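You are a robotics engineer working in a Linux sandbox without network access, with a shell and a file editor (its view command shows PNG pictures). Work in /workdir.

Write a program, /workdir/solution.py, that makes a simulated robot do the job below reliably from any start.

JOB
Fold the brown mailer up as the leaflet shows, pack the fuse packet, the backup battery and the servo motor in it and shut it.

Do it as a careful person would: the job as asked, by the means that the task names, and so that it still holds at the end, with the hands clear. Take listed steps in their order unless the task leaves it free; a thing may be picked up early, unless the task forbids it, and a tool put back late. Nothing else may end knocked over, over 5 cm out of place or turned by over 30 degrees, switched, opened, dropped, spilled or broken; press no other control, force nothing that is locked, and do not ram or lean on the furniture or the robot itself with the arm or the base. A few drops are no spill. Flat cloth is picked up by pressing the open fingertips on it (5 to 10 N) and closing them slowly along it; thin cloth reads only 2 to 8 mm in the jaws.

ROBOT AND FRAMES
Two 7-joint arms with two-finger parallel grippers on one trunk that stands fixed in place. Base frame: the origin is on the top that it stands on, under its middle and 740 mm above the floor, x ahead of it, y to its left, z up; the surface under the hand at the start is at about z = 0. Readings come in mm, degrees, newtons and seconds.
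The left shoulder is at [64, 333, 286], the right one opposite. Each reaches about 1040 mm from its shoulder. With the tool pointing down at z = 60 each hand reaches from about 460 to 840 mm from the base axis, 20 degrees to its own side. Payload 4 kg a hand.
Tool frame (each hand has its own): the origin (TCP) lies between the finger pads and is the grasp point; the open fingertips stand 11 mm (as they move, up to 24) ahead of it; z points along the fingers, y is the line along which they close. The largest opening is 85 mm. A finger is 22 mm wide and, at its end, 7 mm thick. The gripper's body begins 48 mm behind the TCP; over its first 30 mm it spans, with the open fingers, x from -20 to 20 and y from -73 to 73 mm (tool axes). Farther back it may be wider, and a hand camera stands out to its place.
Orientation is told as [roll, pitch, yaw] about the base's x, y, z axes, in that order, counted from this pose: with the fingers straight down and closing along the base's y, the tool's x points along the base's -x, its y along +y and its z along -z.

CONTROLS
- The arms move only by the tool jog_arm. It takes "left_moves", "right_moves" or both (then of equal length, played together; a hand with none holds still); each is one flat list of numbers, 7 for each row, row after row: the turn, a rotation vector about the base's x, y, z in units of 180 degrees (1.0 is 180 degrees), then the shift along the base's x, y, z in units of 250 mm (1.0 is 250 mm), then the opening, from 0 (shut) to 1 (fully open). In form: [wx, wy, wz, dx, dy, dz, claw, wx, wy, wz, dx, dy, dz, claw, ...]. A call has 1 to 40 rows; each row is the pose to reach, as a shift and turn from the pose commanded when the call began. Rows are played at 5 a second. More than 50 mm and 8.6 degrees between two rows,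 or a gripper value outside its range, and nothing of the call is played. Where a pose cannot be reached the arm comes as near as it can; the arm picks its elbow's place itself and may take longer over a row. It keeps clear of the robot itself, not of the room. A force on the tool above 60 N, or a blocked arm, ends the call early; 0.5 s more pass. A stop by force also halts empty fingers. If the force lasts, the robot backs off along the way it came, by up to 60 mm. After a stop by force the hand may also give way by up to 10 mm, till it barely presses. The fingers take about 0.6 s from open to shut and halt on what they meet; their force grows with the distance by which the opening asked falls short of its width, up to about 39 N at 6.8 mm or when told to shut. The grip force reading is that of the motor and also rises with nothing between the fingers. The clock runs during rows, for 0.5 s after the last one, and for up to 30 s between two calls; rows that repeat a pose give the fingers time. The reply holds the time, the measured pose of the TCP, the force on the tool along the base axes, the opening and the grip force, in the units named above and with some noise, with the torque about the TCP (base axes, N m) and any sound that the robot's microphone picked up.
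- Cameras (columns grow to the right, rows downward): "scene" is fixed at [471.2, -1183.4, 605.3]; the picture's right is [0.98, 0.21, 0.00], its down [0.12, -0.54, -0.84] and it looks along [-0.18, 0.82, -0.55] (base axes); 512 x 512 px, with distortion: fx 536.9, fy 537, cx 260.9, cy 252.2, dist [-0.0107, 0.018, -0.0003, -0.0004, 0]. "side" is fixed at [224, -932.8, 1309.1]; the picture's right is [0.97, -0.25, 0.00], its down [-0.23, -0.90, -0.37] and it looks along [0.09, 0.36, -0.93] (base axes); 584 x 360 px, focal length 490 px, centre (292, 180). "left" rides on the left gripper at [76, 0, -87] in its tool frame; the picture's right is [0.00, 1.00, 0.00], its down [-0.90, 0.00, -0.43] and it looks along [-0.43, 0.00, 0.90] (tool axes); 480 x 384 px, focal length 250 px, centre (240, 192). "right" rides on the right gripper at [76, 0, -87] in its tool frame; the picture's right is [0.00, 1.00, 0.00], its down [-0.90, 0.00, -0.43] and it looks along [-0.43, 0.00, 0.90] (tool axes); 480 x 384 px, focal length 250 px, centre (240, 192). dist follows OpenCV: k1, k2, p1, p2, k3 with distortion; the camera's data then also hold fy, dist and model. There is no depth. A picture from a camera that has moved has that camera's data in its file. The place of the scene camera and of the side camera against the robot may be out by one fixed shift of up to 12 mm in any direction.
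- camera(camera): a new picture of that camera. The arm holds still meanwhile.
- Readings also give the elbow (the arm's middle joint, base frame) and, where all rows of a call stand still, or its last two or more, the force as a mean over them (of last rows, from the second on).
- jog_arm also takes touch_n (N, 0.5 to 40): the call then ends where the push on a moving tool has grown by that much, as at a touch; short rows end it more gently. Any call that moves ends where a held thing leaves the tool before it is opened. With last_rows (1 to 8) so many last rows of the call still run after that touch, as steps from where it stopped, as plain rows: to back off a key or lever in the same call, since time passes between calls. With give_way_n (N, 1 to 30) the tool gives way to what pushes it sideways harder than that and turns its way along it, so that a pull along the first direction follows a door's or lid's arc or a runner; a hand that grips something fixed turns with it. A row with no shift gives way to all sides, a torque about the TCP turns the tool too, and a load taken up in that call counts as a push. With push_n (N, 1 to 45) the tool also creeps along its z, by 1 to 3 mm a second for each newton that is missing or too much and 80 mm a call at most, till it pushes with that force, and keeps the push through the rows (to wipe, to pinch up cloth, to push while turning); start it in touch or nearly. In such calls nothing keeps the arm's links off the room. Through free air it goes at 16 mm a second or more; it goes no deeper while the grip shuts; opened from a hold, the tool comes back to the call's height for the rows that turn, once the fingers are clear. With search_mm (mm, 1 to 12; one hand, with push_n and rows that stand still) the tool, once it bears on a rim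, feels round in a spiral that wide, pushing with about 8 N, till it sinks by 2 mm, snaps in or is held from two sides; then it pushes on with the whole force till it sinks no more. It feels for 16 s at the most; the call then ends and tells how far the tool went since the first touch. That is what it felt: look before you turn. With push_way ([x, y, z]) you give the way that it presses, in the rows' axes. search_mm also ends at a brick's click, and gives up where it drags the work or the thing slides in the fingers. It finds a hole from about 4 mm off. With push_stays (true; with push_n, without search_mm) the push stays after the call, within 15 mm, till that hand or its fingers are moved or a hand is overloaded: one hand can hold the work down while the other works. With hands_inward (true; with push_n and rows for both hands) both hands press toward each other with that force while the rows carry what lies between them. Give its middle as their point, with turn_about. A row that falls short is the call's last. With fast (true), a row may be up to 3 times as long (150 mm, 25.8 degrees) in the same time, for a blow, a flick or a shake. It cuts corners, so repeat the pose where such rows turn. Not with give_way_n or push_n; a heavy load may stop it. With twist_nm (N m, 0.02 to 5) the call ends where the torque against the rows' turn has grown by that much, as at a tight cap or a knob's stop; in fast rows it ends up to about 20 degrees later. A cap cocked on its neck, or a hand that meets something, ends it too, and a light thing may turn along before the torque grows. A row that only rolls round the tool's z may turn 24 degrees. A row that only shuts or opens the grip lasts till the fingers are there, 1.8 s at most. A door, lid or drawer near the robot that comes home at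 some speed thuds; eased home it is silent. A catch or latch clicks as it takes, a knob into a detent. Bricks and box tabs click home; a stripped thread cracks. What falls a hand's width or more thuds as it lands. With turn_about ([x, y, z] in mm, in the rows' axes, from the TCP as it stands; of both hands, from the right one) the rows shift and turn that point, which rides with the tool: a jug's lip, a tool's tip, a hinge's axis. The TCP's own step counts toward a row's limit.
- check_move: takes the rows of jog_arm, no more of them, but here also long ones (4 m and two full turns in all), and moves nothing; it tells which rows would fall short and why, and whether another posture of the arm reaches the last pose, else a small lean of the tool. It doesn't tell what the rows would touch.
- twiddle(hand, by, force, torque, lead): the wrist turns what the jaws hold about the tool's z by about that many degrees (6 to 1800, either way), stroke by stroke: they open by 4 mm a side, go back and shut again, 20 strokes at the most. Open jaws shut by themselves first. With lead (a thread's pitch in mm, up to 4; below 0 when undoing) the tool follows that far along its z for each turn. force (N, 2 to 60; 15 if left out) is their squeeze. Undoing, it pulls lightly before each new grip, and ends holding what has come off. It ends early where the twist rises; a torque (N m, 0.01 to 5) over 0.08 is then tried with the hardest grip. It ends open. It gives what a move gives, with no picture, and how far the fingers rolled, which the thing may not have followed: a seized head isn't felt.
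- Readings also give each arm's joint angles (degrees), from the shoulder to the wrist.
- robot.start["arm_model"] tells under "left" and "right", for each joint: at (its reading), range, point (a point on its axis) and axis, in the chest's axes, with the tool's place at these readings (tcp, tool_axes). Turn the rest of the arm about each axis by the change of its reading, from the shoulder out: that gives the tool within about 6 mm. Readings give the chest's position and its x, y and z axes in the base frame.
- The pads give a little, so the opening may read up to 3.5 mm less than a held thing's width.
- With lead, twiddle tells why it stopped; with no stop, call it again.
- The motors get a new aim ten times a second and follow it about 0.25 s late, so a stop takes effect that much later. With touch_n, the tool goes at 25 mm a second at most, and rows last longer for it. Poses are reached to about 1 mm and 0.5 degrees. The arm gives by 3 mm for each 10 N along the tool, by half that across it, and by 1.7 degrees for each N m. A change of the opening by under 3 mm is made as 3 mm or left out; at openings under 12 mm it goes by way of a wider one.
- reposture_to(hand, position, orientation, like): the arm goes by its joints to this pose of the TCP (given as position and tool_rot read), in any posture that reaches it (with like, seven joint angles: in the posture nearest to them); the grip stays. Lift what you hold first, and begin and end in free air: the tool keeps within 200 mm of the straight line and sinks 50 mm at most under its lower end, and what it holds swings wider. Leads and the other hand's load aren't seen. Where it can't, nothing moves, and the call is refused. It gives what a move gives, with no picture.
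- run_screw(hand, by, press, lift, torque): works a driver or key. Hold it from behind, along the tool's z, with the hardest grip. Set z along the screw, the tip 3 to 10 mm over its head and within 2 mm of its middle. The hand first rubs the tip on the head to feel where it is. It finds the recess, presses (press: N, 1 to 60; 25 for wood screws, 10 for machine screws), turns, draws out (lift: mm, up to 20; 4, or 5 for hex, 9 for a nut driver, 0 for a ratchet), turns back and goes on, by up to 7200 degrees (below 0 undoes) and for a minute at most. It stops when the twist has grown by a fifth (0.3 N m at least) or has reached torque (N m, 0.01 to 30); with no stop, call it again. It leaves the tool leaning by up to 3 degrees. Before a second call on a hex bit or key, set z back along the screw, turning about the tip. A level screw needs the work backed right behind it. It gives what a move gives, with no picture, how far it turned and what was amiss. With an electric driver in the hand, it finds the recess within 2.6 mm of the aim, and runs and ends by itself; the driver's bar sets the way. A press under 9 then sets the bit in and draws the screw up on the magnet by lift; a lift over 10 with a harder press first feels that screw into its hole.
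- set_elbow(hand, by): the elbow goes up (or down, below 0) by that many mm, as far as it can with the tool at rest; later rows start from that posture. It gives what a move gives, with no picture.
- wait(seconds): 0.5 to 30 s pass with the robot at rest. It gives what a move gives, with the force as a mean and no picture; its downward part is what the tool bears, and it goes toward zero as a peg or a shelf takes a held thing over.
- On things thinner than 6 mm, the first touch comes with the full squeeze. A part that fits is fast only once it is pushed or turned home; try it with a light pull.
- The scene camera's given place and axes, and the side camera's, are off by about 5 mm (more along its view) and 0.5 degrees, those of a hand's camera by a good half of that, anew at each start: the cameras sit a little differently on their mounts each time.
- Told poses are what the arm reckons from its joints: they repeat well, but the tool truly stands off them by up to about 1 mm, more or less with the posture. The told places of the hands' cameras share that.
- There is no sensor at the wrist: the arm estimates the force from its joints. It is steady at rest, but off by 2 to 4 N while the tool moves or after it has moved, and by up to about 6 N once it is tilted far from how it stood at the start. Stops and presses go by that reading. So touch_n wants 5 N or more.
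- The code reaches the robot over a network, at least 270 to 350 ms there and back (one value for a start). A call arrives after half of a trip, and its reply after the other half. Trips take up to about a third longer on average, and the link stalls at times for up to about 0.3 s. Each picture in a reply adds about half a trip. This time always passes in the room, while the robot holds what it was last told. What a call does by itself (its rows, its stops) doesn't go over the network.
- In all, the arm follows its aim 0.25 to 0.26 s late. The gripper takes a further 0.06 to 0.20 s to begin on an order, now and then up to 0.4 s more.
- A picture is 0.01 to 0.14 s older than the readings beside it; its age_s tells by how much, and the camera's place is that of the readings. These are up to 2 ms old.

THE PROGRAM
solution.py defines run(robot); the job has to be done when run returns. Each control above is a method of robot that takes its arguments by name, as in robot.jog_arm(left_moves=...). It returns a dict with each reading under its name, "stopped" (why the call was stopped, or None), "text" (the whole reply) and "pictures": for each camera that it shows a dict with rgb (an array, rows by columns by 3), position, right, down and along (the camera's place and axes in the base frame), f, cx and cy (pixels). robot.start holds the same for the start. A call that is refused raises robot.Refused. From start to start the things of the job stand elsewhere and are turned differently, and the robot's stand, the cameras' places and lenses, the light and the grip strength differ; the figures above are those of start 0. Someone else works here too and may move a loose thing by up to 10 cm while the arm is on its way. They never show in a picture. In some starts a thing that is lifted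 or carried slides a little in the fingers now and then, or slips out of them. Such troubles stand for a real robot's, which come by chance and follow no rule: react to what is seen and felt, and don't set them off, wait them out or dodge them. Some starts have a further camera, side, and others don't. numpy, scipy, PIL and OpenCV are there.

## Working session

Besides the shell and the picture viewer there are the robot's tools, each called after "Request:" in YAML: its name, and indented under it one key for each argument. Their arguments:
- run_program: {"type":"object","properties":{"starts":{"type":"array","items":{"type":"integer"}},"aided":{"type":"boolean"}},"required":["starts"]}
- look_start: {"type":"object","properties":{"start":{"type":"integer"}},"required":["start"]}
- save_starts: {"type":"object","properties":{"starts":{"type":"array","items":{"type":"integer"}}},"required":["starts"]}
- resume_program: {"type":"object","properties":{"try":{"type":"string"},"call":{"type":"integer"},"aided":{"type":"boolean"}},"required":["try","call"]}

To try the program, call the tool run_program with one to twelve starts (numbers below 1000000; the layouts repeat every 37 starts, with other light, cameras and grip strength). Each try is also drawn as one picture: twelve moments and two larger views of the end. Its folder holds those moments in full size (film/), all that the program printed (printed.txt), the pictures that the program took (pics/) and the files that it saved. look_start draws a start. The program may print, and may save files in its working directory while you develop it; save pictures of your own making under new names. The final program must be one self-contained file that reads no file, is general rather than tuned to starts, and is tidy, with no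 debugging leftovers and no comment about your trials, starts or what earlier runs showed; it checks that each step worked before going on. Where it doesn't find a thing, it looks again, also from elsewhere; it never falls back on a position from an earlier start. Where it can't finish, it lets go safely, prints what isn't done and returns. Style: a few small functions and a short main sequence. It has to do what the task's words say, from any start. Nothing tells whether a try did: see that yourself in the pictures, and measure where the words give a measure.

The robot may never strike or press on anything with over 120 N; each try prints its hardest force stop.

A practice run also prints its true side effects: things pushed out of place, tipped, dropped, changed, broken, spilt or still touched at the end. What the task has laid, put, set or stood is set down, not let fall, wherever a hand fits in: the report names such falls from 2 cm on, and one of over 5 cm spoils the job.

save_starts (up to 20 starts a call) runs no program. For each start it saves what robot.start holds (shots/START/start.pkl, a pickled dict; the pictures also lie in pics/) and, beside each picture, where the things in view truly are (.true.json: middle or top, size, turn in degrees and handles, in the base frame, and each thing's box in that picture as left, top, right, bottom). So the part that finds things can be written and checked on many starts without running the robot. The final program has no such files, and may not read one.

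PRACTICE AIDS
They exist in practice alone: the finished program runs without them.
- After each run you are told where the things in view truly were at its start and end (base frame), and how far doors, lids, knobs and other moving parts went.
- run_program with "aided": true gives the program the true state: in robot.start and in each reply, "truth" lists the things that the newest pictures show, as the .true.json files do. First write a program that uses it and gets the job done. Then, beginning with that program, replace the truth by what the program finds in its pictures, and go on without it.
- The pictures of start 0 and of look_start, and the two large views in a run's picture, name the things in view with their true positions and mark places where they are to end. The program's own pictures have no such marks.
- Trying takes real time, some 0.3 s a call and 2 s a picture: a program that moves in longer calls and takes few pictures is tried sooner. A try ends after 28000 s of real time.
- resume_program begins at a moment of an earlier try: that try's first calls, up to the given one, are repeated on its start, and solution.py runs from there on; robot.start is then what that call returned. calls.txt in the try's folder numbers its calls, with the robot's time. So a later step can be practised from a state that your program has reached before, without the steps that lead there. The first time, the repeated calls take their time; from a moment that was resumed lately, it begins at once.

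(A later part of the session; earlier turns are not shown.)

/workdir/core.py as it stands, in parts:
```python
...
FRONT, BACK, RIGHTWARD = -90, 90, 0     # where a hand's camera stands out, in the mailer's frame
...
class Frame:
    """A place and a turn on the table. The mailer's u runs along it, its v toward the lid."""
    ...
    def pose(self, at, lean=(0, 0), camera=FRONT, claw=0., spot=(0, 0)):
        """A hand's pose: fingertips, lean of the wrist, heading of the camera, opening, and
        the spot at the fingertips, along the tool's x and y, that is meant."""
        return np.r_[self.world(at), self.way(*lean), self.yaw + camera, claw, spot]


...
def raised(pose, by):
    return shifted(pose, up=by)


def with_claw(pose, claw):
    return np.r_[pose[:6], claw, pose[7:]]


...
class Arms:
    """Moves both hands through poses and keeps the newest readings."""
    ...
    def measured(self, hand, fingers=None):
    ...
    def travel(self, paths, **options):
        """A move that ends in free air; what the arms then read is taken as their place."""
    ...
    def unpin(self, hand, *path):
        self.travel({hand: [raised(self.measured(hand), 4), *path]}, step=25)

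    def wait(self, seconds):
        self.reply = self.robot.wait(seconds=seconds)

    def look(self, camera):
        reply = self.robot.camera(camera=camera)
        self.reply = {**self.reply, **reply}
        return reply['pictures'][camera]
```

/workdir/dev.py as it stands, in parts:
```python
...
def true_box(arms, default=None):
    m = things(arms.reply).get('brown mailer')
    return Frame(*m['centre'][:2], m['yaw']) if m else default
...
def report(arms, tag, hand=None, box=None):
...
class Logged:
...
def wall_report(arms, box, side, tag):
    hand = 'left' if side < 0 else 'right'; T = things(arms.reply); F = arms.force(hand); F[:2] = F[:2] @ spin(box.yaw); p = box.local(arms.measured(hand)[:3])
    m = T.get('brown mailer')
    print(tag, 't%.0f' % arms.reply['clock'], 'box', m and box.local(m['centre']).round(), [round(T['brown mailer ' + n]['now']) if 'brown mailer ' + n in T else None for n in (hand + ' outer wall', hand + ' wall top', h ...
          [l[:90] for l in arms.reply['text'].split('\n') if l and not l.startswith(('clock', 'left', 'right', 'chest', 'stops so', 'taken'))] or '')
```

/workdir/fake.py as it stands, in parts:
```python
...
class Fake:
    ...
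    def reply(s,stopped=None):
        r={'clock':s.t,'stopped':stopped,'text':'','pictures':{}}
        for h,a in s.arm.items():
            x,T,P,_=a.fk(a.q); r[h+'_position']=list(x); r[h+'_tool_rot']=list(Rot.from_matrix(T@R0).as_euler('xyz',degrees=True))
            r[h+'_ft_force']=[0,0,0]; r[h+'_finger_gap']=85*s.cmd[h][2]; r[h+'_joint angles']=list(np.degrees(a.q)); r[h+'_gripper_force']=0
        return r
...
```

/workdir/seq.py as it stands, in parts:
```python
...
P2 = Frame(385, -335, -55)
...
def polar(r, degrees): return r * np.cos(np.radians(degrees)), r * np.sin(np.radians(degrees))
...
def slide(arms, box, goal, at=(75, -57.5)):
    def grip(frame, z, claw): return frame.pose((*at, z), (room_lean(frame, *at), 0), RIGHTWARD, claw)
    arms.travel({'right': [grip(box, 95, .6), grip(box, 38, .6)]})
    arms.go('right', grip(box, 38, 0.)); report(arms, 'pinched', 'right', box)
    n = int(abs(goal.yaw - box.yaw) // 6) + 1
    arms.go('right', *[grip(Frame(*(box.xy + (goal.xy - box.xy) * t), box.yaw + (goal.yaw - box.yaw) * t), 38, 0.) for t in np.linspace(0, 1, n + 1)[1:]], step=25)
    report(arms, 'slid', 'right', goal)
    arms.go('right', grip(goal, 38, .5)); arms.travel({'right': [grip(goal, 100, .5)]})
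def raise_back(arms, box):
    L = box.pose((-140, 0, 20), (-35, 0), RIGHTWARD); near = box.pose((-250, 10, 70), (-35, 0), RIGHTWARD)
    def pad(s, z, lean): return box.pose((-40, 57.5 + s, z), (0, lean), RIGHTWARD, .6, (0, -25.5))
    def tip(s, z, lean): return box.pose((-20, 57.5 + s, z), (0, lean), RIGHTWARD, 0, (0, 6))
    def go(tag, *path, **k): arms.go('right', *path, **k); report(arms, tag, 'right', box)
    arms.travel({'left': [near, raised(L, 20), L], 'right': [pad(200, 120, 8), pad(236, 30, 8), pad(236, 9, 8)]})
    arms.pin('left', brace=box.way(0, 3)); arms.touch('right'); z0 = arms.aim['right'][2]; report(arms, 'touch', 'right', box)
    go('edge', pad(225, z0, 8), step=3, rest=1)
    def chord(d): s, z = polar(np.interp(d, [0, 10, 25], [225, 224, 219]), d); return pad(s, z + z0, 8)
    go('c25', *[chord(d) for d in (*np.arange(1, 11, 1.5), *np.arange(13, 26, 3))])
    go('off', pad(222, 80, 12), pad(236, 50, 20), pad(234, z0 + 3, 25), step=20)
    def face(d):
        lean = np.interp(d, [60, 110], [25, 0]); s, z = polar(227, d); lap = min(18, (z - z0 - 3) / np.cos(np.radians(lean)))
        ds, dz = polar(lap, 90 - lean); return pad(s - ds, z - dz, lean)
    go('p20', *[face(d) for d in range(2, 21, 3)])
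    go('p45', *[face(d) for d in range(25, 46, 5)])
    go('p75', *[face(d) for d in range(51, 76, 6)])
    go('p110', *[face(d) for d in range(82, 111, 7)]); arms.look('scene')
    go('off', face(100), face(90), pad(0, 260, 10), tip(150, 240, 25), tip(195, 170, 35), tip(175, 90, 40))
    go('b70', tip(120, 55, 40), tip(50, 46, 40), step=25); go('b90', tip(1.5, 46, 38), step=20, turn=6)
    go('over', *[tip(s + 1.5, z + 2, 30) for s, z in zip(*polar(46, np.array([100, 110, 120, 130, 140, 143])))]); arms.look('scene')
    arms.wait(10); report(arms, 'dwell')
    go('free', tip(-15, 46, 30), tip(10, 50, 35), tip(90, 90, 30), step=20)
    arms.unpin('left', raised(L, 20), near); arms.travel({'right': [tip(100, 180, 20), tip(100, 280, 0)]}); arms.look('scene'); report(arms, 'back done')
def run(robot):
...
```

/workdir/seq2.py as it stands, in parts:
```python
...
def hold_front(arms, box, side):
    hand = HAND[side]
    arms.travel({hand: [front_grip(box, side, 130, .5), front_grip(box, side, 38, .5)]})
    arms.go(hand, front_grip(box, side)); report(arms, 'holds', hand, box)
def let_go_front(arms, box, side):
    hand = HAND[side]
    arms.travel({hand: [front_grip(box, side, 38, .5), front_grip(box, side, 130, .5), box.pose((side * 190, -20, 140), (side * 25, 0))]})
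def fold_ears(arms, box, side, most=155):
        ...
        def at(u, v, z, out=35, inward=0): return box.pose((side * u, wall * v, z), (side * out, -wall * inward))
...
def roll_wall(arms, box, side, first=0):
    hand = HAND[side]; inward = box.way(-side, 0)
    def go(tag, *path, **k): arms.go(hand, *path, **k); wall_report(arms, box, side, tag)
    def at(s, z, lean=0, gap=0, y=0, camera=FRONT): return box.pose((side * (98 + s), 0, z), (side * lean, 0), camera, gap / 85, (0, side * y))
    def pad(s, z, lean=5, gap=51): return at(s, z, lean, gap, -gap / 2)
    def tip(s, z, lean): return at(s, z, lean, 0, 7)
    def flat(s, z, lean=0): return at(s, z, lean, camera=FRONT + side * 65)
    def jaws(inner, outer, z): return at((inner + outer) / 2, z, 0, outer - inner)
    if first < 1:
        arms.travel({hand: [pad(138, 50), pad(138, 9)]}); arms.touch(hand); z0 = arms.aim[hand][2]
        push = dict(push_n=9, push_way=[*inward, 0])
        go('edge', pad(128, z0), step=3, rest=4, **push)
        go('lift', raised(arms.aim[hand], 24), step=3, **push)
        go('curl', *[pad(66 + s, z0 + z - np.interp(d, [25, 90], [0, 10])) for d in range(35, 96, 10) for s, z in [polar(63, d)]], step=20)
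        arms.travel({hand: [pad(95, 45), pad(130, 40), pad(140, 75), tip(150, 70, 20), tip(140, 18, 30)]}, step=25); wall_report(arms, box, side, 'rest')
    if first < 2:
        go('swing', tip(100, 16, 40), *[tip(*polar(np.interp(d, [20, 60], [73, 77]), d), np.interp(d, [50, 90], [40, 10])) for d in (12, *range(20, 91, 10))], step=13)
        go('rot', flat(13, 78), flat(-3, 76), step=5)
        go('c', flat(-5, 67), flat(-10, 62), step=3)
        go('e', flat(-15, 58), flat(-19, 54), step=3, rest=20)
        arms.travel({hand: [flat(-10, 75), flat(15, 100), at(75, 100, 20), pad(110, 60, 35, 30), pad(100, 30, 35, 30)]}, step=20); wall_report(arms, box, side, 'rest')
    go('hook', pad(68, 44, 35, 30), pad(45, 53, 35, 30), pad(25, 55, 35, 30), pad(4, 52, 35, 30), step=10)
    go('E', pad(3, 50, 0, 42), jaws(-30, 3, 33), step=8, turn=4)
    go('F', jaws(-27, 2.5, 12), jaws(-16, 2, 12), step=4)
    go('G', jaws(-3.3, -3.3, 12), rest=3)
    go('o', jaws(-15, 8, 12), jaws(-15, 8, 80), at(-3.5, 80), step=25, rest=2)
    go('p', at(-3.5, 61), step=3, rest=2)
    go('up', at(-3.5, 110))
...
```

Request:
resume_program:
  try: "runs/027_start33"
  call: 43
  aided: true

```text
start 33: the program ran to its end; ended at 235 s after 37 calls; force stops 0; side effects: spares mailer front is still touched; spares mailer right side is still touched; spares mailer right inner is still touched; picture: runs/039_start33/film.png
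truly, at the start (base frame, mm): brown mailer middle [318.0, -444.0, 2.0], turned -69.0 degrees; fuse packet middle [503.0, -657.0, 9.0], turned -113.0 degrees; brown mailer inside top [322.0, -442.0, 3.0], turned -69.0 degrees; backup battery middle [641.0, -555.0, 9.0], turned -105.0 degrees; servo motor middle [449.0, -722.0, 9.0], turned 118.0 degrees; leaflet middle [607.0, -165.0, 133.0], turned -42.0 degrees; brown mailer right back ear middle [443.0, -526.0, 2.0], turned to 0.0 degrees (shut 90.0, open 0.0); brown mailer right lid wing middle [523.0, -485.0, 2.0], turned to 0.0 degrees (shut 90.0, open 0.0); brown mailer right outer wall middle [364.0, -565.0, 2.0], turned to -0.0 degrees (shut 90.0, open 0.0); brown mailer back wall middle [402.0, -412.0, 2.0], turned to -0.0 degrees (shut 90.0, open 0.0); brown mailer right wall top middle [376.0, -598.0, 2.0], turned to 0.0 degrees (shut 90.0, open 0.0); brown mailer lid middle [484.0, -382.0, 2.0], turned to -0.0 degrees (shut 90.0, open 0.0); brown mailer right inner wall middle [388.0, -630.0, 2.0], turned to 0.0 degrees (shut 90.0, open 0.0); brown mailer right front ear middle [278.0, -587.0, 2.0], turned to -0.0 degrees (shut 90.0, open 0.0); brown mailer tuck flap middle [562.0, -352.0, 2.0], turned to -0.0 degrees (shut 90.0, open 0.0); brown mailer front wall middle [235.0, -475.0, 2.0], turned to 0.0 degrees (shut 90.0, open 0.0)
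truly, at the end (base frame, mm): brown mailer middle [394.0, -347.0, 33.0], turned -55.0 degrees; fuse packet middle [503.0, -657.0, 9.0], turned -113.0 degrees; brown mailer inside top [397.0, -344.0, 34.0], turned -55.0 degrees; backup battery middle [641.0, -555.0, 9.0], turned -105.0 degrees; servo motor middle [449.0, -722.0, 9.0], turned 118.0 degrees; brown mailer right wall top middle [436.0, -409.0, 121.0], turned to 41.4 degrees (shut 90.0, open 0.0); brown mailer right inner wall middle [435.0, -407.0, 92.0], turned to 124.3 degrees (shut 90.0, open 0.0); brown mailer right outer wall middle [443.0, -418.0, 89.0], turned to 90.3 degrees (shut 90.0, open 0.0); brown mailer left front ear middle [310.0, -282.0, 35.0], turned to 85.0 degrees (shut 90.0, open 0.0); brown mailer right back ear middle [471.0, -393.0, 91.0], turned to 89.8 degrees (shut 90.0, open 0.0); brown mailer front wall middle [343.0, -373.0, 61.0], turned to 91.2 degrees (shut 90.0, open 0.0); brown mailer right lid wing middle [492.0, -370.0, 178.0], turned to 1.0 degrees (shut 90.0, open 0.0); brown mailer left outer wall middle [322.0, -243.0, 5.0], turned to 12.2 degrees (shut 90.0, open 0.0); brown mailer left back ear middle [365.0, -240.0, 40.0], turned to 80.6 degrees (shut 90.0, open 0.0); brown mailer left wall top middle [302.0, -215.0, 3.0], turned to 2.3 degrees (shut 90.0, open 0.0); brown mailer back wall middle [440.0, -304.0, 64.0], turned to 80.2 degrees (shut 90.0, open 0.0)
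truly, parts that move: brown mailer right back ear turns from 90 (shut) to 0 (open) degrees: 0 at the start, -4.1 to 145 on the way, 89.8 at the end; brown mailer right lid wing turns from 90 (shut) to 0 (open) degrees: 0 at the start, 0 to 1.3 on the way, 1 at the end; brown mailer right outer wall turns from 90 (shut) to 0 (open) degrees: -0 at the start, -0 to 91.1 on the way, 90.3 at the end; brown mailer back wall turns from 90 (shut) to 0 (open) degrees: -0 at the start, -0 to 137.4 on the way, 80.2 at the end; brown mailer right wall top turns from 90 (shut) to 0 (open) degrees: 0 at the start, 0 to 63.4 on the way, 41.4 at the end; brown mailer lid turns from 90 (shut) to 0 (open) degrees: -0 at the start, -0.1 to 23.4 on the way, 8.7 at the end; brown mailer right inner wall turns from 90 (shut) to 0 (open) degrees: 0 at the start, 0 to 124.6 on the way, 124.3 at the end; brown mailer right front ear turns from 90 (shut) to 0 (open) degrees: -0 at the start, -9.2 to 150.4 on the way, 89.9 at the end
emax t131 [387, -335, 2] -55.0 back=76 front=90 LFE=154 | l [-67 -31  10] F[-3  4 -1]
emax t141 [386, -335, 2] -55.0 back=76 front=90 LBE=146 LFE=85 | l [-67  30  10] F[-1 -1  0]
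holds t149 [385, -335, 2] -55.0 back=76 front=90 LBE=81 LFE=85 | l [-65 -58  38] F[0 2 0] gap 2.7
emax t163 [384, -335, 2] -55.0 back=74 front=90 LBE=81 LFE=85 RFE=150 | r [ 67 -30   9] F[3 0 0]
     resync right [ 0.3 -0.7 -1.3  1.1  0.6  0.3  0.   0.   0. ]
emax t173 [385, -333, 2] -55.0 back=78 front=90 LBE=81 LFE=85 RBE=145 RFE=84 | r [67 30 10] F[ 2 -2  0]
edge t182 box [-4. -1.  2.] [1, 0, 0, 82, 90, 76, None] s,z 126 3 F [ 9.  1. -1.] 51.6 
lift t185 box [-4. -1.  2.] [3, 9, 8, 82, 90, None, None] s,z 123 26 F [ 6.  1. -1.] 51.3 
curl t187 box [-2.  0.  2.] [1, 19, 84, 82, 90, None, None] s,z 57 53 F [5. 1. 1.] 50.7 
     resync right [-2.4  2.2 -0.7  0.5 -0.4  0.2  0.   0.   0. ]
rest t190 box [-1.  1.  2.] [1, 7, 41, None, 90, 76, None] s,z 137 17 F [ 1. -1.  0.] 0.0 
swing t195 box [-2.  1.  2.] [79, 12, 57, 89, 90, None, None] s,z -1 77 F [1. 1. 1.] 0.0 
rot t199 box [-1. -0.  2.] [90, 13, 56, 90, 90, None, None] s,z -3 77 F [5. 1. 2.] 0.0 
c t202 box [-1. -0.  2.] [90, 46, 58, 90, 90, None, None] s,z -8 70 F [ 4. -3. 17.] 0.0 
e t207 box [-2.  0.  2.] [91, 63, 35, 111, 90, None, 9] s,z -10 68 F [10. -3. 28.] 0.0 
rest t212 box [-1.  1.  2.] [51, 34, 42, 87, 90, None, None] s,z 99 30 F [ 1. -2. -0.] 30.3 
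hook t216 box [-1. -0.  2.] [90, 44, 50, 90, 90, None, None] s,z 3 52 F [ 2. -2.  1.] 30.3 
E t222 box [0. 0. 2.] [89, 45, 100, 90, 90, 76, None] s,z -14 35 F [2. 1. 6.] 32.7 
F t225 box [0. 0. 2.] [90, 47, 117, 90, 90, 77, None] s,z -9 16 F [-6.  1. 10.] 22.5 
G t227 box [-1. -1.  2.] [90, 56, 124, 90, 90, 78, None] s,z -3 13 F [-1.  1.  2.] 9.3 
o t230 box [ 6.  0. 14.] [90, 39, 125, 90, 90, None, None] s,z -5 79 F [-1. -1. -0.] 11.1 
p t233 box [3. 0. 6.] [90, 46, 124, 90, 90, None, None] s,z -4 62 F [-1.  0.  2.] 9.9 
up t234 box [15.  0. 33.] [90, 42, 124, 90, 91, None, None] s,z -7 109 F [ -2.  -0. -10.] 10.8
```

```bash
cd /workdir && cut -c1-200 runs/025_start33/printed.txt; sed -n '18,40p' runs/025_start33/calls.txt | tr '\n' ';'
```

```text
touch t66 [266, -450, 2] -70.0 front=83 | r [-40 294   1] F[0 1 2]
edge t68 [266, -450, 2] -70.0 front=83 | r [-40 287   2] F[ 2  8 -1]
c25 t71 [266, -450, 2] -70.0 back=10 front=83 lid=18 tuck=8 | r [-39 262  97] F[3 9 2]
off t73 [266, -450, 2] -70.0 front=83 lid=2 | r [-40 292   3] F[1 2 0]
p20 t76 [264, -451, 2] -71.0 back=8 front=83 lid=14 tuck=3 | r [-40 266  62] F[1 7 0]
p45 t78 [264, -451, 2] -71.0 back=26 front=83 lid=23 tuck=5 | r [-40 211 143] F[ 2  2 -1]
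p75 t80 [264, -451, 2] -71.0 back=57 front=83 lid=23 tuck=4 | r [-40 111 201] F[ 1  2 -2]
p110 t81 [264, -451, 2] -71.0 back=97 front=83 lid=20 tuck=4 | r [-40 -20 194] F[0 3 0]
off t86 [264, -451, 2] -71.0 back=41 front=83 lid=8 | r [-20 233  90] F[1 2 0]
b70 t88 [264, -451, 2] -71.0 back=60 lid=10 | r [-20 107  45] F[1 3 0]
b90 t89 [264, -451, 2] -71.0 back=86 lid=9 | r [-20  60  46] F[0 5 1]
over t92 [263, -451, 2] -71.0 back=136 front=83 LBE=-2 lid=9 | r [-20  24  31] F[0 5 7]
dwell t103 [263, -451, 2] -71.0 back=137 front=83 LBE=-4 lid=9 RBE=-4
free t106 [263, -451, 2] -71.0 back=80 front=83 lid=9 | r [-20 148  90] F[0 0 0]
     resync left [ 0.3  1.   6.2  0.2 -1.6  0.   0.   0.   0. ]
back done t111 [263, -449, 2] -71.0 lid=9
18 60.0 s jog_arm;19 61.8 s jog_arm;20 64.0 s jog_arm;21 66.0 s jog_arm;22 67.8 s jog_arm;23 71.1 s jog_arm;24 73.4 s jog_arm;25 75.7 s jog_arm;26 77.5 s jog_arm;27 79.5 s jog_arm;28 81.3 s jog_arm;29 81.7 s camera;30 85.8 s jog_arm;31 88.0 s jog_arm;32 89.4 s jog_arm;33 91.8 s jog_arm;34 92.2 s camera;35 103.3 s wait;36 106.0 s jog_arm;37 108.8 s jog_arm;38 110.9 s jog_arm;39 111.2 s camera;
```

```bash
cd /workdir && cat > res.py <<'EOF'
def run(robot):
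    robot = Logged(robot); arms = Arms(robot); box = Frame(263, -451, -71)
    arms.aim['right'] = arms.measured('right', [0, 0, 6])
    def tip(s, z, lean): return box.pose((-20, 57.5 + s, z), (0, lean), RIGHTWARD, 0, (0, 6))
    def go(tag, *path, **k): arms.go('right', *path, **k); report(arms, tag, 'right', box)
    def arc(d, lean=30): s, z = polar(46, d); return tip(s + 1.5, z + 2, lean)
    arms.aim['right'] = arc(143)
    arms.wait(20); report(arms, 'dwell')
    go('free', arc(120), arc(95), tip(20, 55, 35), tip(50, 60, 35), step=20, rest=5)
    for most in (153, 162):
        go('over', arc(90), arc(110), arc(130, 20), arc(most - 10, 10), arc(most, 5), step=12, rest=3)
        arms.wait(10); report(arms, 'dwell')
        go('free', arc(135, 15), arc(120), arc(95), tip(20, 55, 35), tip(50, 60, 35), step=20, rest=5)
    arms.wait(20); report(arms, 'later')
EOF
cat core.py dev.py seq.py seq2.py res.py > solution.py
```

```text
(no output)
```

Request:
resume_program:
  try: "runs/025_start33"
  call: 35
  aided: true

```text
start 33: the program ran to its end; ended at 186 s after 9 calls; force stops 0; side effects: spares mailer left side is still touched; picture: runs/040_start33/film.png
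truly, at the start (base frame, mm): brown mailer middle [318.0, -444.0, 2.0], turned -69.0 degrees; fuse packet middle [503.0, -657.0, 9.0], turned -113.0 degrees; brown mailer inside top [322.0, -442.0, 3.0], turned -69.0 degrees; backup battery middle [641.0, -555.0, 9.0], turned -105.0 degrees; servo motor middle [449.0, -722.0, 9.0], turned 118.0 degrees; leaflet middle [607.0, -165.0, 133.0], turned -42.0 degrees; brown mailer right back ear middle [443.0, -526.0, 2.0], turned to 0.0 degrees (shut 90.0, open 0.0); brown mailer right lid wing middle [523.0, -485.0, 2.0], turned to 0.0 degrees (shut 90.0, open 0.0); brown mailer right outer wall middle [364.0, -565.0, 2.0], turned to -0.0 degrees (shut 90.0, open 0.0); brown mailer back wall middle [402.0, -412.0, 2.0], turned to -0.0 degrees (shut 90.0, open 0.0); brown mailer right wall top middle [376.0, -598.0, 2.0], turned to 0.0 degrees (shut 90.0, open 0.0); brown mailer lid middle [484.0, -382.0, 2.0], turned to -0.0 degrees (shut 90.0, open 0.0); brown mailer right inner wall middle [388.0, -630.0, 2.0], turned to 0.0 degrees (shut 90.0, open 0.0); brown mailer right front ear middle [278.0, -587.0, 2.0], turned to -0.0 degrees (shut 90.0, open 0.0); brown mailer tuck flap middle [562.0, -352.0, 2.0], turned to -0.0 degrees (shut 90.0, open 0.0); brown mailer front wall middle [235.0, -475.0, 2.0], turned to 0.0 degrees (shut 90.0, open 0.0)
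truly, at the end (base frame, mm): brown mailer middle [262.0, -453.0, 2.0], turned -72.0 degrees; fuse packet middle [503.0, -657.0, 9.0], turned -113.0 degrees; brown mailer inside top [265.0, -451.0, 3.0], turned -72.0 degrees; backup battery middle [641.0, -555.0, 9.0], turned -105.0 degrees; servo motor middle [449.0, -722.0, 9.0], turned 118.0 degrees; brown mailer left wall top middle [209.0, -296.0, 1.0], turned to 1.3 degrees (shut 90.0, open 0.0); brown mailer left outer wall middle [220.0, -329.0, 1.0], turned to -0.1 degrees (shut 90.0, open 0.0); brown mailer left inner wall middle [199.0, -264.0, 2.0], turned to -0.0 degrees (shut 90.0, open 0.0); brown mailer left front ear middle [164.0, -358.0, 31.0], turned to -0.7 degrees (shut 90.0, open 0.0); brown mailer left back ear middle [284.0, -319.0, 32.0], turned to -12.8 degrees (shut 90.0, open 0.0); brown mailer back wall middle [316.0, -434.0, 33.0], turned to 89.4 degrees (shut 90.0, open 0.0); brown mailer lid middle [310.0, -436.0, 120.0], turned to 8.0 degrees (shut 90.0, open 0.0); brown mailer left lid wing middle [275.0, -332.0, 120.0], turned to 0.1 degrees (shut 90.0, open 0.0); brown mailer tuck flap middle [299.0, -440.0, 203.0], turned to 1.1 degrees (shut 90.0, open 0.0); brown mailer right lid wing middle [344.0, -541.0, 120.0], turned to 0.9 degrees (shut 90.0, open 0.0); brown mailer right back ear middle [360.0, -546.0, 32.0], turned to -12.8 degrees (shut 90.0, open 0.0)
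truly, parts that move: brown mailer right back ear turns from 90 (shut) to 0 (open) degrees: 0 at the start, -28.2 to 2.3 on the way, -12.8 at the end; brown mailer right lid wing turns from 90 (shut) to 0 (open) degrees: 0 at the start, 0 to 1.3 on the way, 0.9 at the end; brown mailer right outer wall turns from 90 (shut) to 0 (open) degrees: -0 at the start, -0 to 2.6 on the way, 0.6 at the end; brown mailer back wall turns from 90 (shut) to 0 (open) degrees: -0 at the start, -0 to 148.3 on the way, 89.4 at the end; brown mailer right wall top turns from 90 (shut) to 0 (open) degrees: 0 at the start, 0 to 0.5 on the way, 0.5 at the end; brown mailer lid turns from 90 (shut) to 0 (open) degrees: -0 at the start, -0.1 to 23.4 on the way, 8 at the end; brown mailer right inner wall turns from 90 (shut) to 0 (open) degrees: 0 at the start, 0 to 0 on the way, 0 at the end; brown mailer right front ear turns from 90 (shut) to 0 (open) degrees: -0 at the start, -9.2 to 0.1 on the way, -0.8 at the end
dwell t124 [263, -451, 2] -71.0 back=137 front=83 LBE=-4 lid=9 RBE=-4
free t127 [263, -451, 2] -71.0 back=81 lid=9 | r [-21 111  60] F[0 0 0]
over t131 [263, -452, 2] -71.0 back=140 front=82 LBE=-8 lid=9 RBE=-7 | r [-20  26  26] F[-1  9  9]
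dwell t142 [263, -452, 2] -71.0 back=143 front=82 LBE=-14 lid=9 RBE=-14
free t146 [263, -452, 2] -71.0 back=85 lid=9 | r [-21 111  59] F[0 2 0]
over t150 [262, -452, 2] -71.0 back=143 front=82 LBE=-12 lid=8 RBE=-11 | r [-20  25  24] F[-3 10 21]
dwell t161 [262, -452, 2] -71.0 back=148 front=82 LBE=-28 lid=8 RBE=-28
free t165 [261, -453, 2] -72.0 back=89 LBE=-13 lid=8 RBE=-13 | r [-21 110  59] F[1 1 1]
later t186 [262, -453, 2] -72.0 back=89 LBE=-13 lid=8 RBE=-13
```

```bash
cd /workdir && python3 - <<'EOF'
s=open('seq2.py').read()
s=s.replace("box.pose((side * (98 + s), 0, z), (side * lean, 0), camera","box.pose((side * (98 + s), -18, z), (side * lean, 0), camera")
s=s.replace("go('o', jaws(-15, 8, 12), jaws(-15, 8, 80), at(-3.5, 80), step=25, rest=2)","go('o', jaws(-30, 10, 12), step=4, rest=2); arms.go(hand, jaws(-30, 10, 82), step=15); arms.go(hand, at(-3.5, 82), rest=2)")
open('seq2.py','w').write(s)
s=open('seq.py').read()
old=s[s.index("    go('over', *[tip(s + 1.5"):s.index("    arms.unpin('left', raised(L, 20), near)")]
new='''    def arc(d): s, z = polar(46, d); return tip(s + 1.5, z + 2, np.interp(d, [110, 160], [30, 5]))
    go('over', *[arc(d) for d in (100, 110, 120, 130, 140, 150, 158)], step=12)
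    arms.wait(12); report(arms, 'dwell')
    go('free', arc(135), arc(115), arc(95), tip(20, 55, 35), tip(90, 90, 30), step=20)
'''
s=s.replace(old,new); open('seq.py','w').write(s)
EOF
cat > res.py <<'EOF'
def run(robot):
    robot = Logged(robot); arms = Arms(robot); box = Frame(264, -451, -71)
    L = box.pose((-140, 0, 20), (-35, 0), RIGHTWARD); near = box.pose((-250, 10, 70), (-35, 0), RIGHTWARD)
    def tip(s, z, lean): return box.pose((-20, 57.5 + s, z), (0, lean), RIGHTWARD, 0, (0, 6))
    def go(tag, *path, **k): arms.go('right', *path, **k); report(arms, tag, 'right', box)
    arms.aim['right'] = tip(1.5, 46, 38); arms.aim['left'] = raised(arms.aim['left'], -22)
    def arc(d): s, z = polar(46, d); return tip(s + 1.5, z + 2, np.interp(d, [110, 160], [30, 5]))
    go('over', *[arc(d) for d in (100, 110, 120, 130, 140, 150, 158)], step=12)
    arms.wait(12); report(arms, 'dwell')
    go('free', arc(135), arc(115), arc(95), tip(20, 55, 35), tip(90, 90, 30), step=20)
    arms.unpin('left', raised(L, 20), near); arms.travel({'right': [tip(100, 180, 20), tip(100, 280, 0)]}); arms.look('scene'); report(arms, 'back done')
    box = true_box(arms, box)
    arms.travel({'left': [P2.pose((-250, 0, 130), (-25, 0))], 'right': [box.pose((75, -57.5, 270), camera=RIGHTWARD)]})
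    slide(arms, box, P2); box = P2
    fold_ears(arms, box, -1)
    hold_front(arms, box, -1)
    arms.travel({'right': [with_claw(arms.aim['right'], .5)]}); let_go_front(arms, box, 1)
    fold_ears(arms, box, 1); arms.look('scene')
    roll_wall(arms, box, 1); arms.look('scene')
EOF
python3 - <<'EOF'
s=open('/workdir/seq.py').read()
s=s.replace("    arms.go('right', grip(goal, 38, .5)); arms.travel({'right': [grip(goal, 100, .5)]})\n","    if goal is not P2: arms.go('right', grip(goal, 38, .5)); arms.travel({'right': [grip(goal, 100, .5)]})\n")
open('/workdir/seq.py','w').write(s)
EOF
cat core.py dev.py seq.py seq2.py res.py > solution.py
```

```text
(no output)
```

Request:
resume_program:
  try: "runs/025_start33"
  call: 32
  aided: true

```text
start 33: the program ran to its end; ended at 235 s after 48 calls; force stops 0; side effects: spares mailer front is still touched; spares mailer right inner is still touched; picture: runs/041_start33/film.png
truly, at the start (base frame, mm): brown mailer middle [318.0, -444.0, 2.0], turned -69.0 degrees; fuse packet middle [503.0, -657.0, 9.0], turned -113.0 degrees; brown mailer inside top [322.0, -442.0, 3.0], turned -69.0 degrees; backup battery middle [641.0, -555.0, 9.0], turned -105.0 degrees; servo motor middle [449.0, -722.0, 9.0], turned 118.0 degrees; leaflet middle [607.0, -165.0, 133.0], turned -42.0 degrees; brown mailer right back ear middle [443.0, -526.0, 2.0], turned to 0.0 degrees (shut 90.0, open 0.0); brown mailer right lid wing middle [523.0, -485.0, 2.0], turned to 0.0 degrees (shut 90.0, open 0.0); brown mailer right outer wall middle [364.0, -565.0, 2.0], turned to -0.0 degrees (shut 90.0, open 0.0); brown mailer back wall middle [402.0, -412.0, 2.0], turned to -0.0 degrees (shut 90.0, open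 0.0); brown mailer right wall top middle [376.0, -598.0, 2.0], turned to 0.0 degrees (shut 90.0, open 0.0); brown mailer lid middle [484.0, -382.0, 2.0], turned to -0.0 degrees (shut 90.0, open 0.0); brown mailer right inner wall middle [388.0, -630.0, 2.0], turned to 0.0 degrees (shut 90.0, open 0.0); brown mailer right front ear middle [278.0, -587.0, 2.0], turned to -0.0 degrees (shut 90.0, open 0.0); brown mailer tuck flap middle [562.0, -352.0, 2.0], turned to -0.0 degrees (shut 90.0, open 0.0); brown mailer front wall middle [235.0, -475.0, 2.0], turned to 0.0 degrees (shut 90.0, open 0.0)
truly, at the end (base frame, mm): brown mailer middle [385.0, -332.0, 3.0], turned -55.0 degrees; fuse packet middle [503.0, -657.0, 9.0], turned -113.0 degrees; brown mailer inside top [388.0, -330.0, 4.0], turned -55.0 degrees; backup battery middle [641.0, -555.0, 9.0], turned -105.0 degrees; servo motor middle [449.0, -722.0, 9.0], turned 118.0 degrees; brown mailer left front ear middle [303.0, -272.0, 34.0], turned to 85.3 degrees (shut 90.0, open 0.0); brown mailer right inner wall middle [451.0, -426.0, 87.0], turned to 35.8 degrees (shut 90.0, open 0.0); brown mailer front wall middle [338.0, -365.0, 34.0], turned to 89.8 degrees (shut 90.0, open 0.0); brown mailer right wall top middle [461.0, -440.0, 58.0], turned to 31.0 degrees (shut 90.0, open 0.0); brown mailer right lid wing middle [503.0, -385.0, 120.0], turned to -0.0 degrees (shut 90.0, open 0.0); brown mailer left outer wall middle [310.0, -226.0, 4.0], turned to 0.2 degrees (shut 90.0, open 0.0); brown mailer left back ear middle [358.0, -230.0, 37.0], turned to 81.2 degrees (shut 90.0, open 0.0); brown mailer right front ear middle [414.0, -429.0, 32.0], turned to 87.1 degrees (shut 90.0, open 0.0); brown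 mailer right outer wall middle [451.0, -426.0, 28.0], turned to 57.7 degrees (shut 90.0, open 0.0); brown mailer right back ear middle [472.0, -391.0, 35.0], turned to 82.1 degrees (shut 90.0, open 0.0); brown mailer left wall top middle [290.0, -197.0, 5.0], turned to 1.0 degrees (shut 90.0, open 0.0)
truly, parts that move: brown mailer right back ear turns from 90 (shut) to 0 (open) degrees: 0 at the start, -26.6 to 145.5 on the way, 82.1 at the end; brown mailer right lid wing turns from 90 (shut) to 0 (open) degrees: 0 at the start, 0 to 1.3 on the way, -0 at the end; brown mailer right outer wall turns from 90 (shut) to 0 (open) degrees: -0 at the start, -0 to 90.4 on the way, 57.7 at the end; brown mailer back wall turns from 90 (shut) to 0 (open) degrees: -0 at the start, -0 to 147.3 on the way, 82.6 at the end; brown mailer right wall top turns from 90 (shut) to 0 (open) degrees: 0 at the start, 0 to 82.6 on the way, 31 at the end; brown mailer lid turns from 90 (shut) to 0 (open) degrees: -0 at the start, -0.1 to 23.4 on the way, 8.6 at the end; brown mailer right inner wall turns from 90 (shut) to 0 (open) degrees: 0 at the start, 0 to 110.8 on the way, 35.8 at the end; brown mailer right front ear turns from 90 (shut) to 0 (open) degrees: -0 at the start, -9.2 to 151 on the way, 87.1 at the end
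.7 10.1  1.3  0.1 -1.7  0.1  0.   0.   0. ]
     resync right [ 1.1  2.7 -0.7 -0.1  0.5  0.7  0.   0.   0. ]
back done t113 [263, -447, 2] -71.0 LBE=-12 lid=9
     resync left [ 1.4 -0.9  0.1 -0.  -0.  -0.1  0.   0.   0. ]
pinched t121 [264, -447, 2] -71.0 back=85 front=90 lid=9 RBE=-12 | r [ 75 -57  38] F[0 1 1] gap 2.7
slid t124 [384, -334, 2] -54.0 back=84 front=90 lid=9 RBE=-12 | r [ 74 -57  39] F[ 1 -2  2] gap 3.3
emax t132 [386, -335, 2] -55.0 back=81 front=90 LBE=-12 LFE=154 | l [-67 -31  10] F[-3  5 -2]
emax t142 [386, -334, 2] -55.0 back=84 front=90 LBE=147 LFE=86 | l [-68  29   9] F[-2  0  1]
     resync left [-1.6 -0.3 -0.9  0.1 -0.3  0.   0.   0.   0. ]
holds t150 [385, -333, 2] -55.0 back=82 front=90 LBE=81 LFE=86 RBE=-12 | l [-65 -57  38] F[2 0 0] gap 2.7
emax t164 [384, -333, 3] -55.0 tilt 1 back=80 front=89 LBE=81 LFE=86 RBE=-12 RFE=151 | r [ 67 -30  10] F[2 2 0]
emax t174 [385, -332, 3] -55.0 tilt 1 back=84 front=89 LBE=81 LFE=86 RBE=146 RFE=84 | r [66 31 10] F[ 2 -3  0]
edge t183 box [-7.  1.  3.] [2, 0, 0, 82, 90, None, None] s,z 127 3 F [ 8.  1. -1.] 51.6 
lift t185 box [-6.  0.  2.] [4, 9, 8, 82, 90, None, None] s,z 124 27 F [ 7.  1. -0.] 51.6 
curl t188 box [-2.  2.  3.] [2, 16, 85, 82, 90, None, None] s,z 58 53 F [3. 0. 1.] 50.7 
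     resync right [-2.6  3.4 -0.8  0.6 -0.4  0.5  0.   0.   0. ]
rest t191 box [-2.  1.  3.] [1, 5, 41, None, 89, 82, None] s,z 136 17 F [2. 1. 0.] 0.0 
swing t196 box [-2.  2.  3.] [76, 11, 64, 88, 90, None, None] s,z 0 78 F [3. 1. 2.] 0.0 
rot t200 box [-2.  0.  3.] [89, 10, 63, 90, 90, None, None] s,z -3 76 F [1. 1. 2.] 0.0 
c t202 box [-2.  0.  2.] [90, 19, 74, 90, 90, None, None] s,z -6 71 F [ 3. -2. 22.] 0.0 
e t208 box [-2.  0.  2.] [90, 83, 42, 91, 90, None, None] s,z -12 66 F [ 8. -2. 27.] 0.0 
rest t213 box [-2.  1.  3.] [50, 43, 42, 86, 89, None, None] s,z 100 30 F [ 1. -0.  1.] 30.3 
hook t216 box [-2.  1.  3.] [88, 53, 46, 89, 90, None, None] s,z 4 52 F [ 3. -1.  0.] 30.3 
E t221 box [-2.  1.  3.] [88, 73, 75, 89, 89, 82, None] s,z -13 33 F [-0. -0.  1.] 33.3 
F t223 box [-0.  1.  3.] [89, 76, 94, 90, 89, 82, None] s,z -8 11 F [-2.  1.  1.] 18.9 
G t225 box [-1.  1.  3.] [90, 69, 111, 90, 89, None, None] s,z -4 12 F [-3.  0. -0.] 9.3 
o t227 box [-2.  1.  3.] [89, 67, 92, 89, 89, 83, None] s,z -10 12 F [ 1.  1. -0.] 39.9 
p t233 box [-5.  2.  3.] [26, 67, 58, 84, 90, None, None] s,z 1 63 F [5. 1. 2.] 8.7 
up t234 box [-2.  2.  3.] [58, 31, 36, 87, 90, None, None] s,z -2 110 F [ 2.  1. -1.] 4.8
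```

```bash
cd /workdir && tail -8 runs/035_start33/calls.txt | tr '\n' ';'; echo; tail -14 runs/041_start33/calls.txt | tr '\n' ';'
cat > res.py <<'EOF'
def run(robot):
    robot = Logged(robot); arms = Arms(robot); box = Frame(385, -336, -54); side = -1; hand = 'left'
    def go(tag, *path, **k): arms.go(hand, *path, **k); wall_report(arms, box, side, tag); print('    grip', arms.reply[hand + '_gripper_force'])
    def jaws(inner, outer, z): return box.pose((side * (98 + (inner + outer) / 2), 0, z), claw=(outer - inner) / 85)
    def shut(gap, z): return jaws(-3.3 - gap / 2, -3.3 + gap / 2, z)
    arms.aim['left'] = arms.measured('left', [11.5 / 85, 0, 0])
    for gap in (7, 5.5):
        go('w', shut(16, 26), rest=2)
        go('G', shut(gap, 26), rest=4)
        go('down', shut(gap, 10), step=2)
        go('down', shut(gap, -2), step=2)
        go('down', shut(gap, -10), step=2)
        arms.aim[hand] = shut(gap, -10)
        go('o', shut(gap, 6), shut(26, 8), rest=3)
EOF
cat core.py dev.py seq.py seq2.py res.py > solution.py
```

```text
90 241.1 s jog_arm;91 245.1 s jog_arm;92 248.6 s jog_arm;93 252.0 s jog_arm;94 254.1 s jog_arm;95 256.6 s jog_arm;96 258.5 s jog_arm;97 260.2 s jog_arm;
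67 199.5 s jog_arm;68 201.9 s jog_arm;69 207.8 s jog_arm;70 212.7 s jog_arm;71 216.2 s jog_arm;72 220.8 s jog_arm;73 223.3 s jog_arm;74 225.0 s jog_arm;75 226.7 s jog_arm;76 228.6 s jog_arm;77 230.1 s jog_arm;78 233.0 s jog_arm;79 234.2 s jog_arm;80 234.6 s camera;
```

Request:
resume_program:
  try: "runs/035_start33"
  call: 95
  aided: true

```text
start 33: the program ran to its end; ended at 281 s after 12 calls; force stops 0; side effects: spares mailer is still touched; spares mailer left inner is still touched; spares mailer right front ear is still touched; spares mailer right dust is still touched; spares mailer right back ear is still touched; picture: runs/042_start33/film.png
truly, at the start (base frame, mm): brown mailer middle [318.0, -444.0, 2.0], turned -69.0 degrees; fuse packet middle [503.0, -657.0, 9.0], turned -113.0 degrees; brown mailer inside top [322.0, -442.0, 3.0], turned -69.0 degrees; backup battery middle [641.0, -555.0, 9.0], turned -105.0 degrees; servo motor middle [449.0, -722.0, 9.0], turned 118.0 degrees; leaflet middle [607.0, -165.0, 133.0], turned -42.0 degrees; brown mailer right back ear middle [443.0, -526.0, 2.0], turned to 0.0 degrees (shut 90.0, open 0.0); brown mailer right lid wing middle [523.0, -485.0, 2.0], turned to 0.0 degrees (shut 90.0, open 0.0); brown mailer right outer wall middle [364.0, -565.0, 2.0], turned to -0.0 degrees (shut 90.0, open 0.0); brown mailer back wall middle [402.0, -412.0, 2.0], turned to -0.0 degrees (shut 90.0, open 0.0); brown mailer right wall top middle [376.0, -598.0, 2.0], turned to 0.0 degrees (shut 90.0, open 0.0); brown mailer lid middle [484.0, -382.0, 2.0], turned to -0.0 degrees (shut 90.0, open 0.0); brown mailer right inner wall middle [388.0, -630.0, 2.0], turned to 0.0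 degrees (shut 90.0, open 0.0); brown mailer right front ear middle [278.0, -587.0, 2.0], turned to -0.0 degrees (shut 90.0, open 0.0); brown mailer tuck flap middle [562.0, -352.0, 2.0], turned to -0.0 degrees (shut 90.0, open 0.0); brown mailer front wall middle [235.0, -475.0, 2.0], turned to 0.0 degrees (shut 90.0, open 0.0)
truly, at the end (base frame, mm): brown mailer middle [384.0, -332.0, 3.0], turned -54.0 degrees; fuse packet middle [503.0, -657.0, 9.0], turned -113.0 degrees; brown mailer inside top [387.0, -329.0, 5.0], turned -54.0 degrees; backup battery middle [641.0, -555.0, 9.0], turned -105.0 degrees; servo motor middle [449.0, -722.0, 9.0], turned 118.0 degrees; brown mailer left outer wall middle [327.0, -252.0, 36.0], turned to 89.8 degrees (shut 90.0, open 0.0); brown mailer left inner wall middle [334.0, -261.0, 41.0], turned to 117.6 degrees (shut 90.0, open 0.0); brown mailer left front ear middle [303.0, -273.0, 35.0], turned to 89.5 degrees (shut 90.0, open 0.0); brown mailer left back ear middle [355.0, -236.0, 34.0], turned to 89.5 degrees (shut 90.0, open 0.0); brown mailer left wall top middle [329.0, -255.0, 70.0], turned to 51.2 degrees (shut 90.0, open 0.0); brown mailer right back ear middle [471.0, -396.0, 31.0], turned to 72.0 degrees (shut 90.0, open 0.0); brown mailer right front ear middle [417.0, -435.0, 31.0], turned to 71.3 degrees (shut 90.0, open 0.0); brown mailer right outer wall middle [460.0, -437.0, 2.0], turned to 1.3 degrees (shut 90.0, open 0.0); brown mailer right wall top middle [480.0, -466.0, 2.0], turned to 0.4 degrees (shut 90.0, open 0.0); brown mailer right lid wing middle [503.0, -384.0, 120.0], turned to -3.2 degrees (shut 90.0, open 0.0); brown mailer right inner wall middle [500.0, -494.0, 2.0], turned to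 -0.0 degrees (shut 90.0, open 0.0)
truly, parts that move: brown mailer right back ear turns from 90 (shut) to 0 (open) degrees: 0 at the start, 0 to 78.5 on the way, 72 at the end; brown mailer right lid wing turns from 90 (shut) to 0 (open) degrees: 0 at the start, -3.2 to 0 on the way, -3.2 at the end; brown mailer right outer wall turns from 90 (shut) to 0 (open) degrees: -0 at the start, -0 to 3.8 on the way, 1.3 at the end; brown mailer back wall turns from 90 (shut) to 0 (open) degrees: -0 at the start, -0 to -0 on the way, -0 at the end; brown mailer right wall top turns from 90 (shut) to 0 (open) degrees: 0 at the start, 0 to 0.4 on the way, 0.4 at the end; brown mailer lid turns from 90 (shut) to 0 (open) degrees: -0 at the start, -0 to -0 on the way, -0 at the end; brown mailer right inner wall turns from 90 (shut) to 0 (open) degrees: 0 at the start, 0 to 0 on the way, -0 at the end; brown mailer right front ear turns from 90 (shut) to 0 (open) degrees: -0 at the start, -0 to 77.7 on the way, 71.3 at the end
w t258 box [-1.  1.  2.] [90, 42, 128, 90, None, None, None] s,z -4 29 F [5. 2. 6.] 17.1 
    grip 2.8
G t260 box [-1.  1.  2.] [90, 55, 123, 90, None, None, None] s,z -3 26 F [3. 2. 3.] 9.9 
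    grip 11.8
down t263 box [-1.  1.  2.] [90, 60, 120, 90, None, None, None] s,z -3 20 F [-4.  4. 16.] 9.3 
    grip 11.5
down t265 box [-1.  1.  2.] [90, 61, 119, 90, 89, None, None] s,z -3 8 F [-4.  2. 16.] 9.3 
    grip 11.7
down t266 box [-1.  1.  2.] [90, 61, 119, 90, 89, None, None] s,z -3 3 F [-6.  2. 20.] 9.3 
    grip 10.8
o t268 box [-0.  1.  3.] [90, 54, 119, 90, None, None, None] s,z -1 6 F [ 1. -0. -1.] 25.5 
    grip 0.1
w t270 box [-2.  2.  7.] [90, 53, 123, 90, None, None, None] s,z 0 24 F [ 1.  1. -2.] 15.9 
    grip 1.3
G t272 box [-5.  2.  7.] [90, 58, 121, 90, None, None, None] s,z 0 23 F [5. 1. 0.] 9.6 
    grip 20.4
down t275 box [-5.  2.  2.] [90, 60, 119, 90, None, None, None] s,z 1 12 F [-6.  1.  7.] 9.3 
    grip 19.2
down t277 box [-4.  2.  2.] [90, 61, 119, 90, None, None, None] s,z 1 12 F [-14.   4.  25.] 9.3 
    grip 19.6
down t279 box [-4.  2.  2.] [90, 61, 119, 90, None, None, None] s,z 1 7 F [-16.   5.  29.] 9.3 
    grip 21.1
o t280 box [-4.  2.  3.] [90, 51, 118, 90, None, None, None] s,z -1 6 F [1. 0. 0.] 26.4 
    grip 0.2
```

```bash
cd /workdir && cat > res.py <<'EOF'
def run(robot):
    robot = Logged(robot); arms = Arms(robot); box = P2; side = 1; hand = 'right'
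    def go(tag, *path, **k): arms.go(hand, *path, **k); wall_report(arms, box, side, tag); print('    grip', arms.reply[hand + '_gripper_force'])
    def at(s, z, lean=0, gap=0, y=0, camera=FRONT): return box.pose((side * (98 + s), -18, z), (side * lean, 0), camera, gap / 85, (0, side * y))
    def jaws(inner, outer, z): return at((inner + outer) / 2, z, 0, outer - inner)
    arms.aim[hand] = jaws(-30, 3, 33)
    go('F', jaws(-19, 1.5, 33), step=2)
    go('G', jaws(-16, 1, 28), jaws(-13, 1, 23), jaws(-10.5, .5, 18), jaws(-7.5, .5, 13), jaws(-6, -1, 8), jaws(-6, -1, 0), step=2.6, rest=2)
    go('o', jaws(-6, -1, 9), jaws(-10, 4, 10), rest=3)
    go('o', jaws(-30, 10, 12), step=4, rest=2)
EOF
cat core.py dev.py seq.py seq2.py res.py > solution.py
```

```text
(no output)
```

Request:
resume_program:
  try: "runs/041_start33"
  call: 72
  aided: true

```text
start 33: the program ran to its end; ended at 231 s after 4 calls; force stops 0; side effects: spares mailer front is still touched; picture: runs/043_start33/film.png
truly, at the start (base frame, mm): brown mailer middle [318.0, -444.0, 2.0], turned -69.0 degrees; fuse packet middle [503.0, -657.0, 9.0], turned -113.0 degrees; brown mailer inside top [322.0, -442.0, 3.0], turned -69.0 degrees; backup battery middle [641.0, -555.0, 9.0], turned -105.0 degrees; servo motor middle [449.0, -722.0, 9.0], turned 118.0 degrees; leaflet middle [607.0, -165.0, 133.0], turned -42.0 degrees; brown mailer right back ear middle [443.0, -526.0, 2.0], turned to 0.0 degrees (shut 90.0, open 0.0); brown mailer right lid wing middle [523.0, -485.0, 2.0], turned to 0.0 degrees (shut 90.0, open 0.0); brown mailer right outer wall middle [364.0, -565.0, 2.0], turned to -0.0 degrees (shut 90.0, open 0.0); brown mailer back wall middle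 [402.0, -412.0, 2.0], turned to -0.0 degrees (shut 90.0, open 0.0); brown mailer right wall top middle [376.0, -598.0, 2.0], turned to 0.0 degrees (shut 90.0, open 0.0); brown mailer lid middle [484.0, -382.0, 2.0], turned to -0.0 degrees (shut 90.0, open 0.0); brown mailer right inner wall middle [388.0, -630.0, 2.0], turned to 0.0 degrees (shut 90.0, open 0.0); brown mailer right front ear middle [278.0, -587.0, 2.0], turned to -0.0 degrees (shut 90.0, open 0.0); brown mailer tuck flap middle [562.0, -352.0, 2.0], turned to -0.0 degrees (shut 90.0, open 0.0); brown mailer front wall middle [235.0, -475.0, 2.0], turned to 0.0 degrees (shut 90.0, open 0.0)
truly, at the end (base frame, mm): brown mailer middle [385.0, -333.0, 3.0], turned -55.0 degrees; fuse packet middle [503.0, -657.0, 9.0], turned -113.0 degrees; brown mailer inside top [388.0, -330.0, 4.0], turned -55.0 degrees; backup battery middle [641.0, -555.0, 9.0], turned -105.0 degrees; servo motor middle [449.0, -722.0, 9.0], turned 118.0 degrees; brown mailer right front ear middle [413.0, -429.0, 32.0], turned to 89.5 degrees (shut 90.0, open 0.0); brown mailer right inner wall middle [437.0, -408.0, 35.0], turned to 99.7 degrees (shut 90.0, open 0.0); brown mailer right outer wall middle [441.0, -413.0, 33.0], turned to 89.6 degrees (shut 90.0, open 0.0); brown mailer right wall top middle [440.0, -411.0, 65.0], turned to 79.6 degrees (shut 90.0, open 0.0); brown mailer left front ear middle [303.0, -272.0, 34.0], turned to 85.4 degrees (shut 90.0, open 0.0); brown mailer right back ear middle [467.0, -392.0, 33.0], turned to 89.5 degrees (shut 90.0, open 0.0); brown mailer front wall middle [338.0, -366.0, 34.0], turned to 89.9 degrees (shut 90.0, open 0.0); brown mailer left back ear middle [355.0, -233.0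, 35.0], turned to 81.2 degrees (shut 90.0, open 0.0); brown mailer left outer wall middle [310.0, -226.0, 4.0], turned to 0.2 degrees (shut 90.0, open 0.0); brown mailer right lid wing middle [493.0, -393.0, 121.0], turned to -0.0 degrees (shut 90.0, open 0.0); brown mailer back wall middle [433.0, -299.0, 34.0], turned to 88.0 degrees (shut 90.0, open 0.0)
truly, parts that move: brown mailer right back ear turns from 90 (shut) to 0 (open) degrees: 0 at the start, -26.6 to 145.5 on the way, 89.5 at the end; brown mailer right lid wing turns from 90 (shut) to 0 (open) degrees: 0 at the start, 0 to 1.2 on the way, -0 at the end; brown mailer right outer wall turns from 90 (shut) to 0 (open) degrees: -0 at the start, -0 to 90.4 on the way, 89.6 at the end; brown mailer back wall turns from 90 (shut) to 0 (open) degrees: -0 at the start, -0 to 147.3 on the way, 88 at the end; brown mailer right wall top turns from 90 (shut) to 0 (open) degrees: 0 at the start, 0 to 82.6 on the way, 79.6 at the end; brown mailer lid turns from 90 (shut) to 0 (open) degrees: -0 at the start, -0 to 8.9 on the way, 8.6 at the end; brown mailer right inner wall turns from 90 (shut) to 0 (open) degrees: 0 at the start, 0 to 100.5 on the way, 99.7 at the end; brown mailer right front ear turns from 90 (shut) to 0 (open) degrees: -0 at the start, -0.8 to 151 on the way, 89.5 at the end
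F t222 box [-2.  1.  3.] [89, 76, 88, 89, 89, None, None] s,z -8 32 F [-0.  1. -0.] 20.1 
    grip 2.0
   #2 jog_arm ['heard: click, click']
G t227 box [-2.  1.  3.] [90, 80, 100, 90, 90, None, None] s,z -4 9 F [-4.  1. 22.] 9.3 ['heard: click, click']
    grip 17.9
o t229 box [-2.  1.  3.] [90, 80, 100, 90, 90, None, None] s,z -3 9 F [-0. -1. -1.] 14.4 
    grip 0.6
o t231 box [-2.  1.  3.] [90, 80, 100, 90, 90, 88, None] s,z -10 11 F [ 2.  1. -1.] 40.5 
    grip 0.2
```

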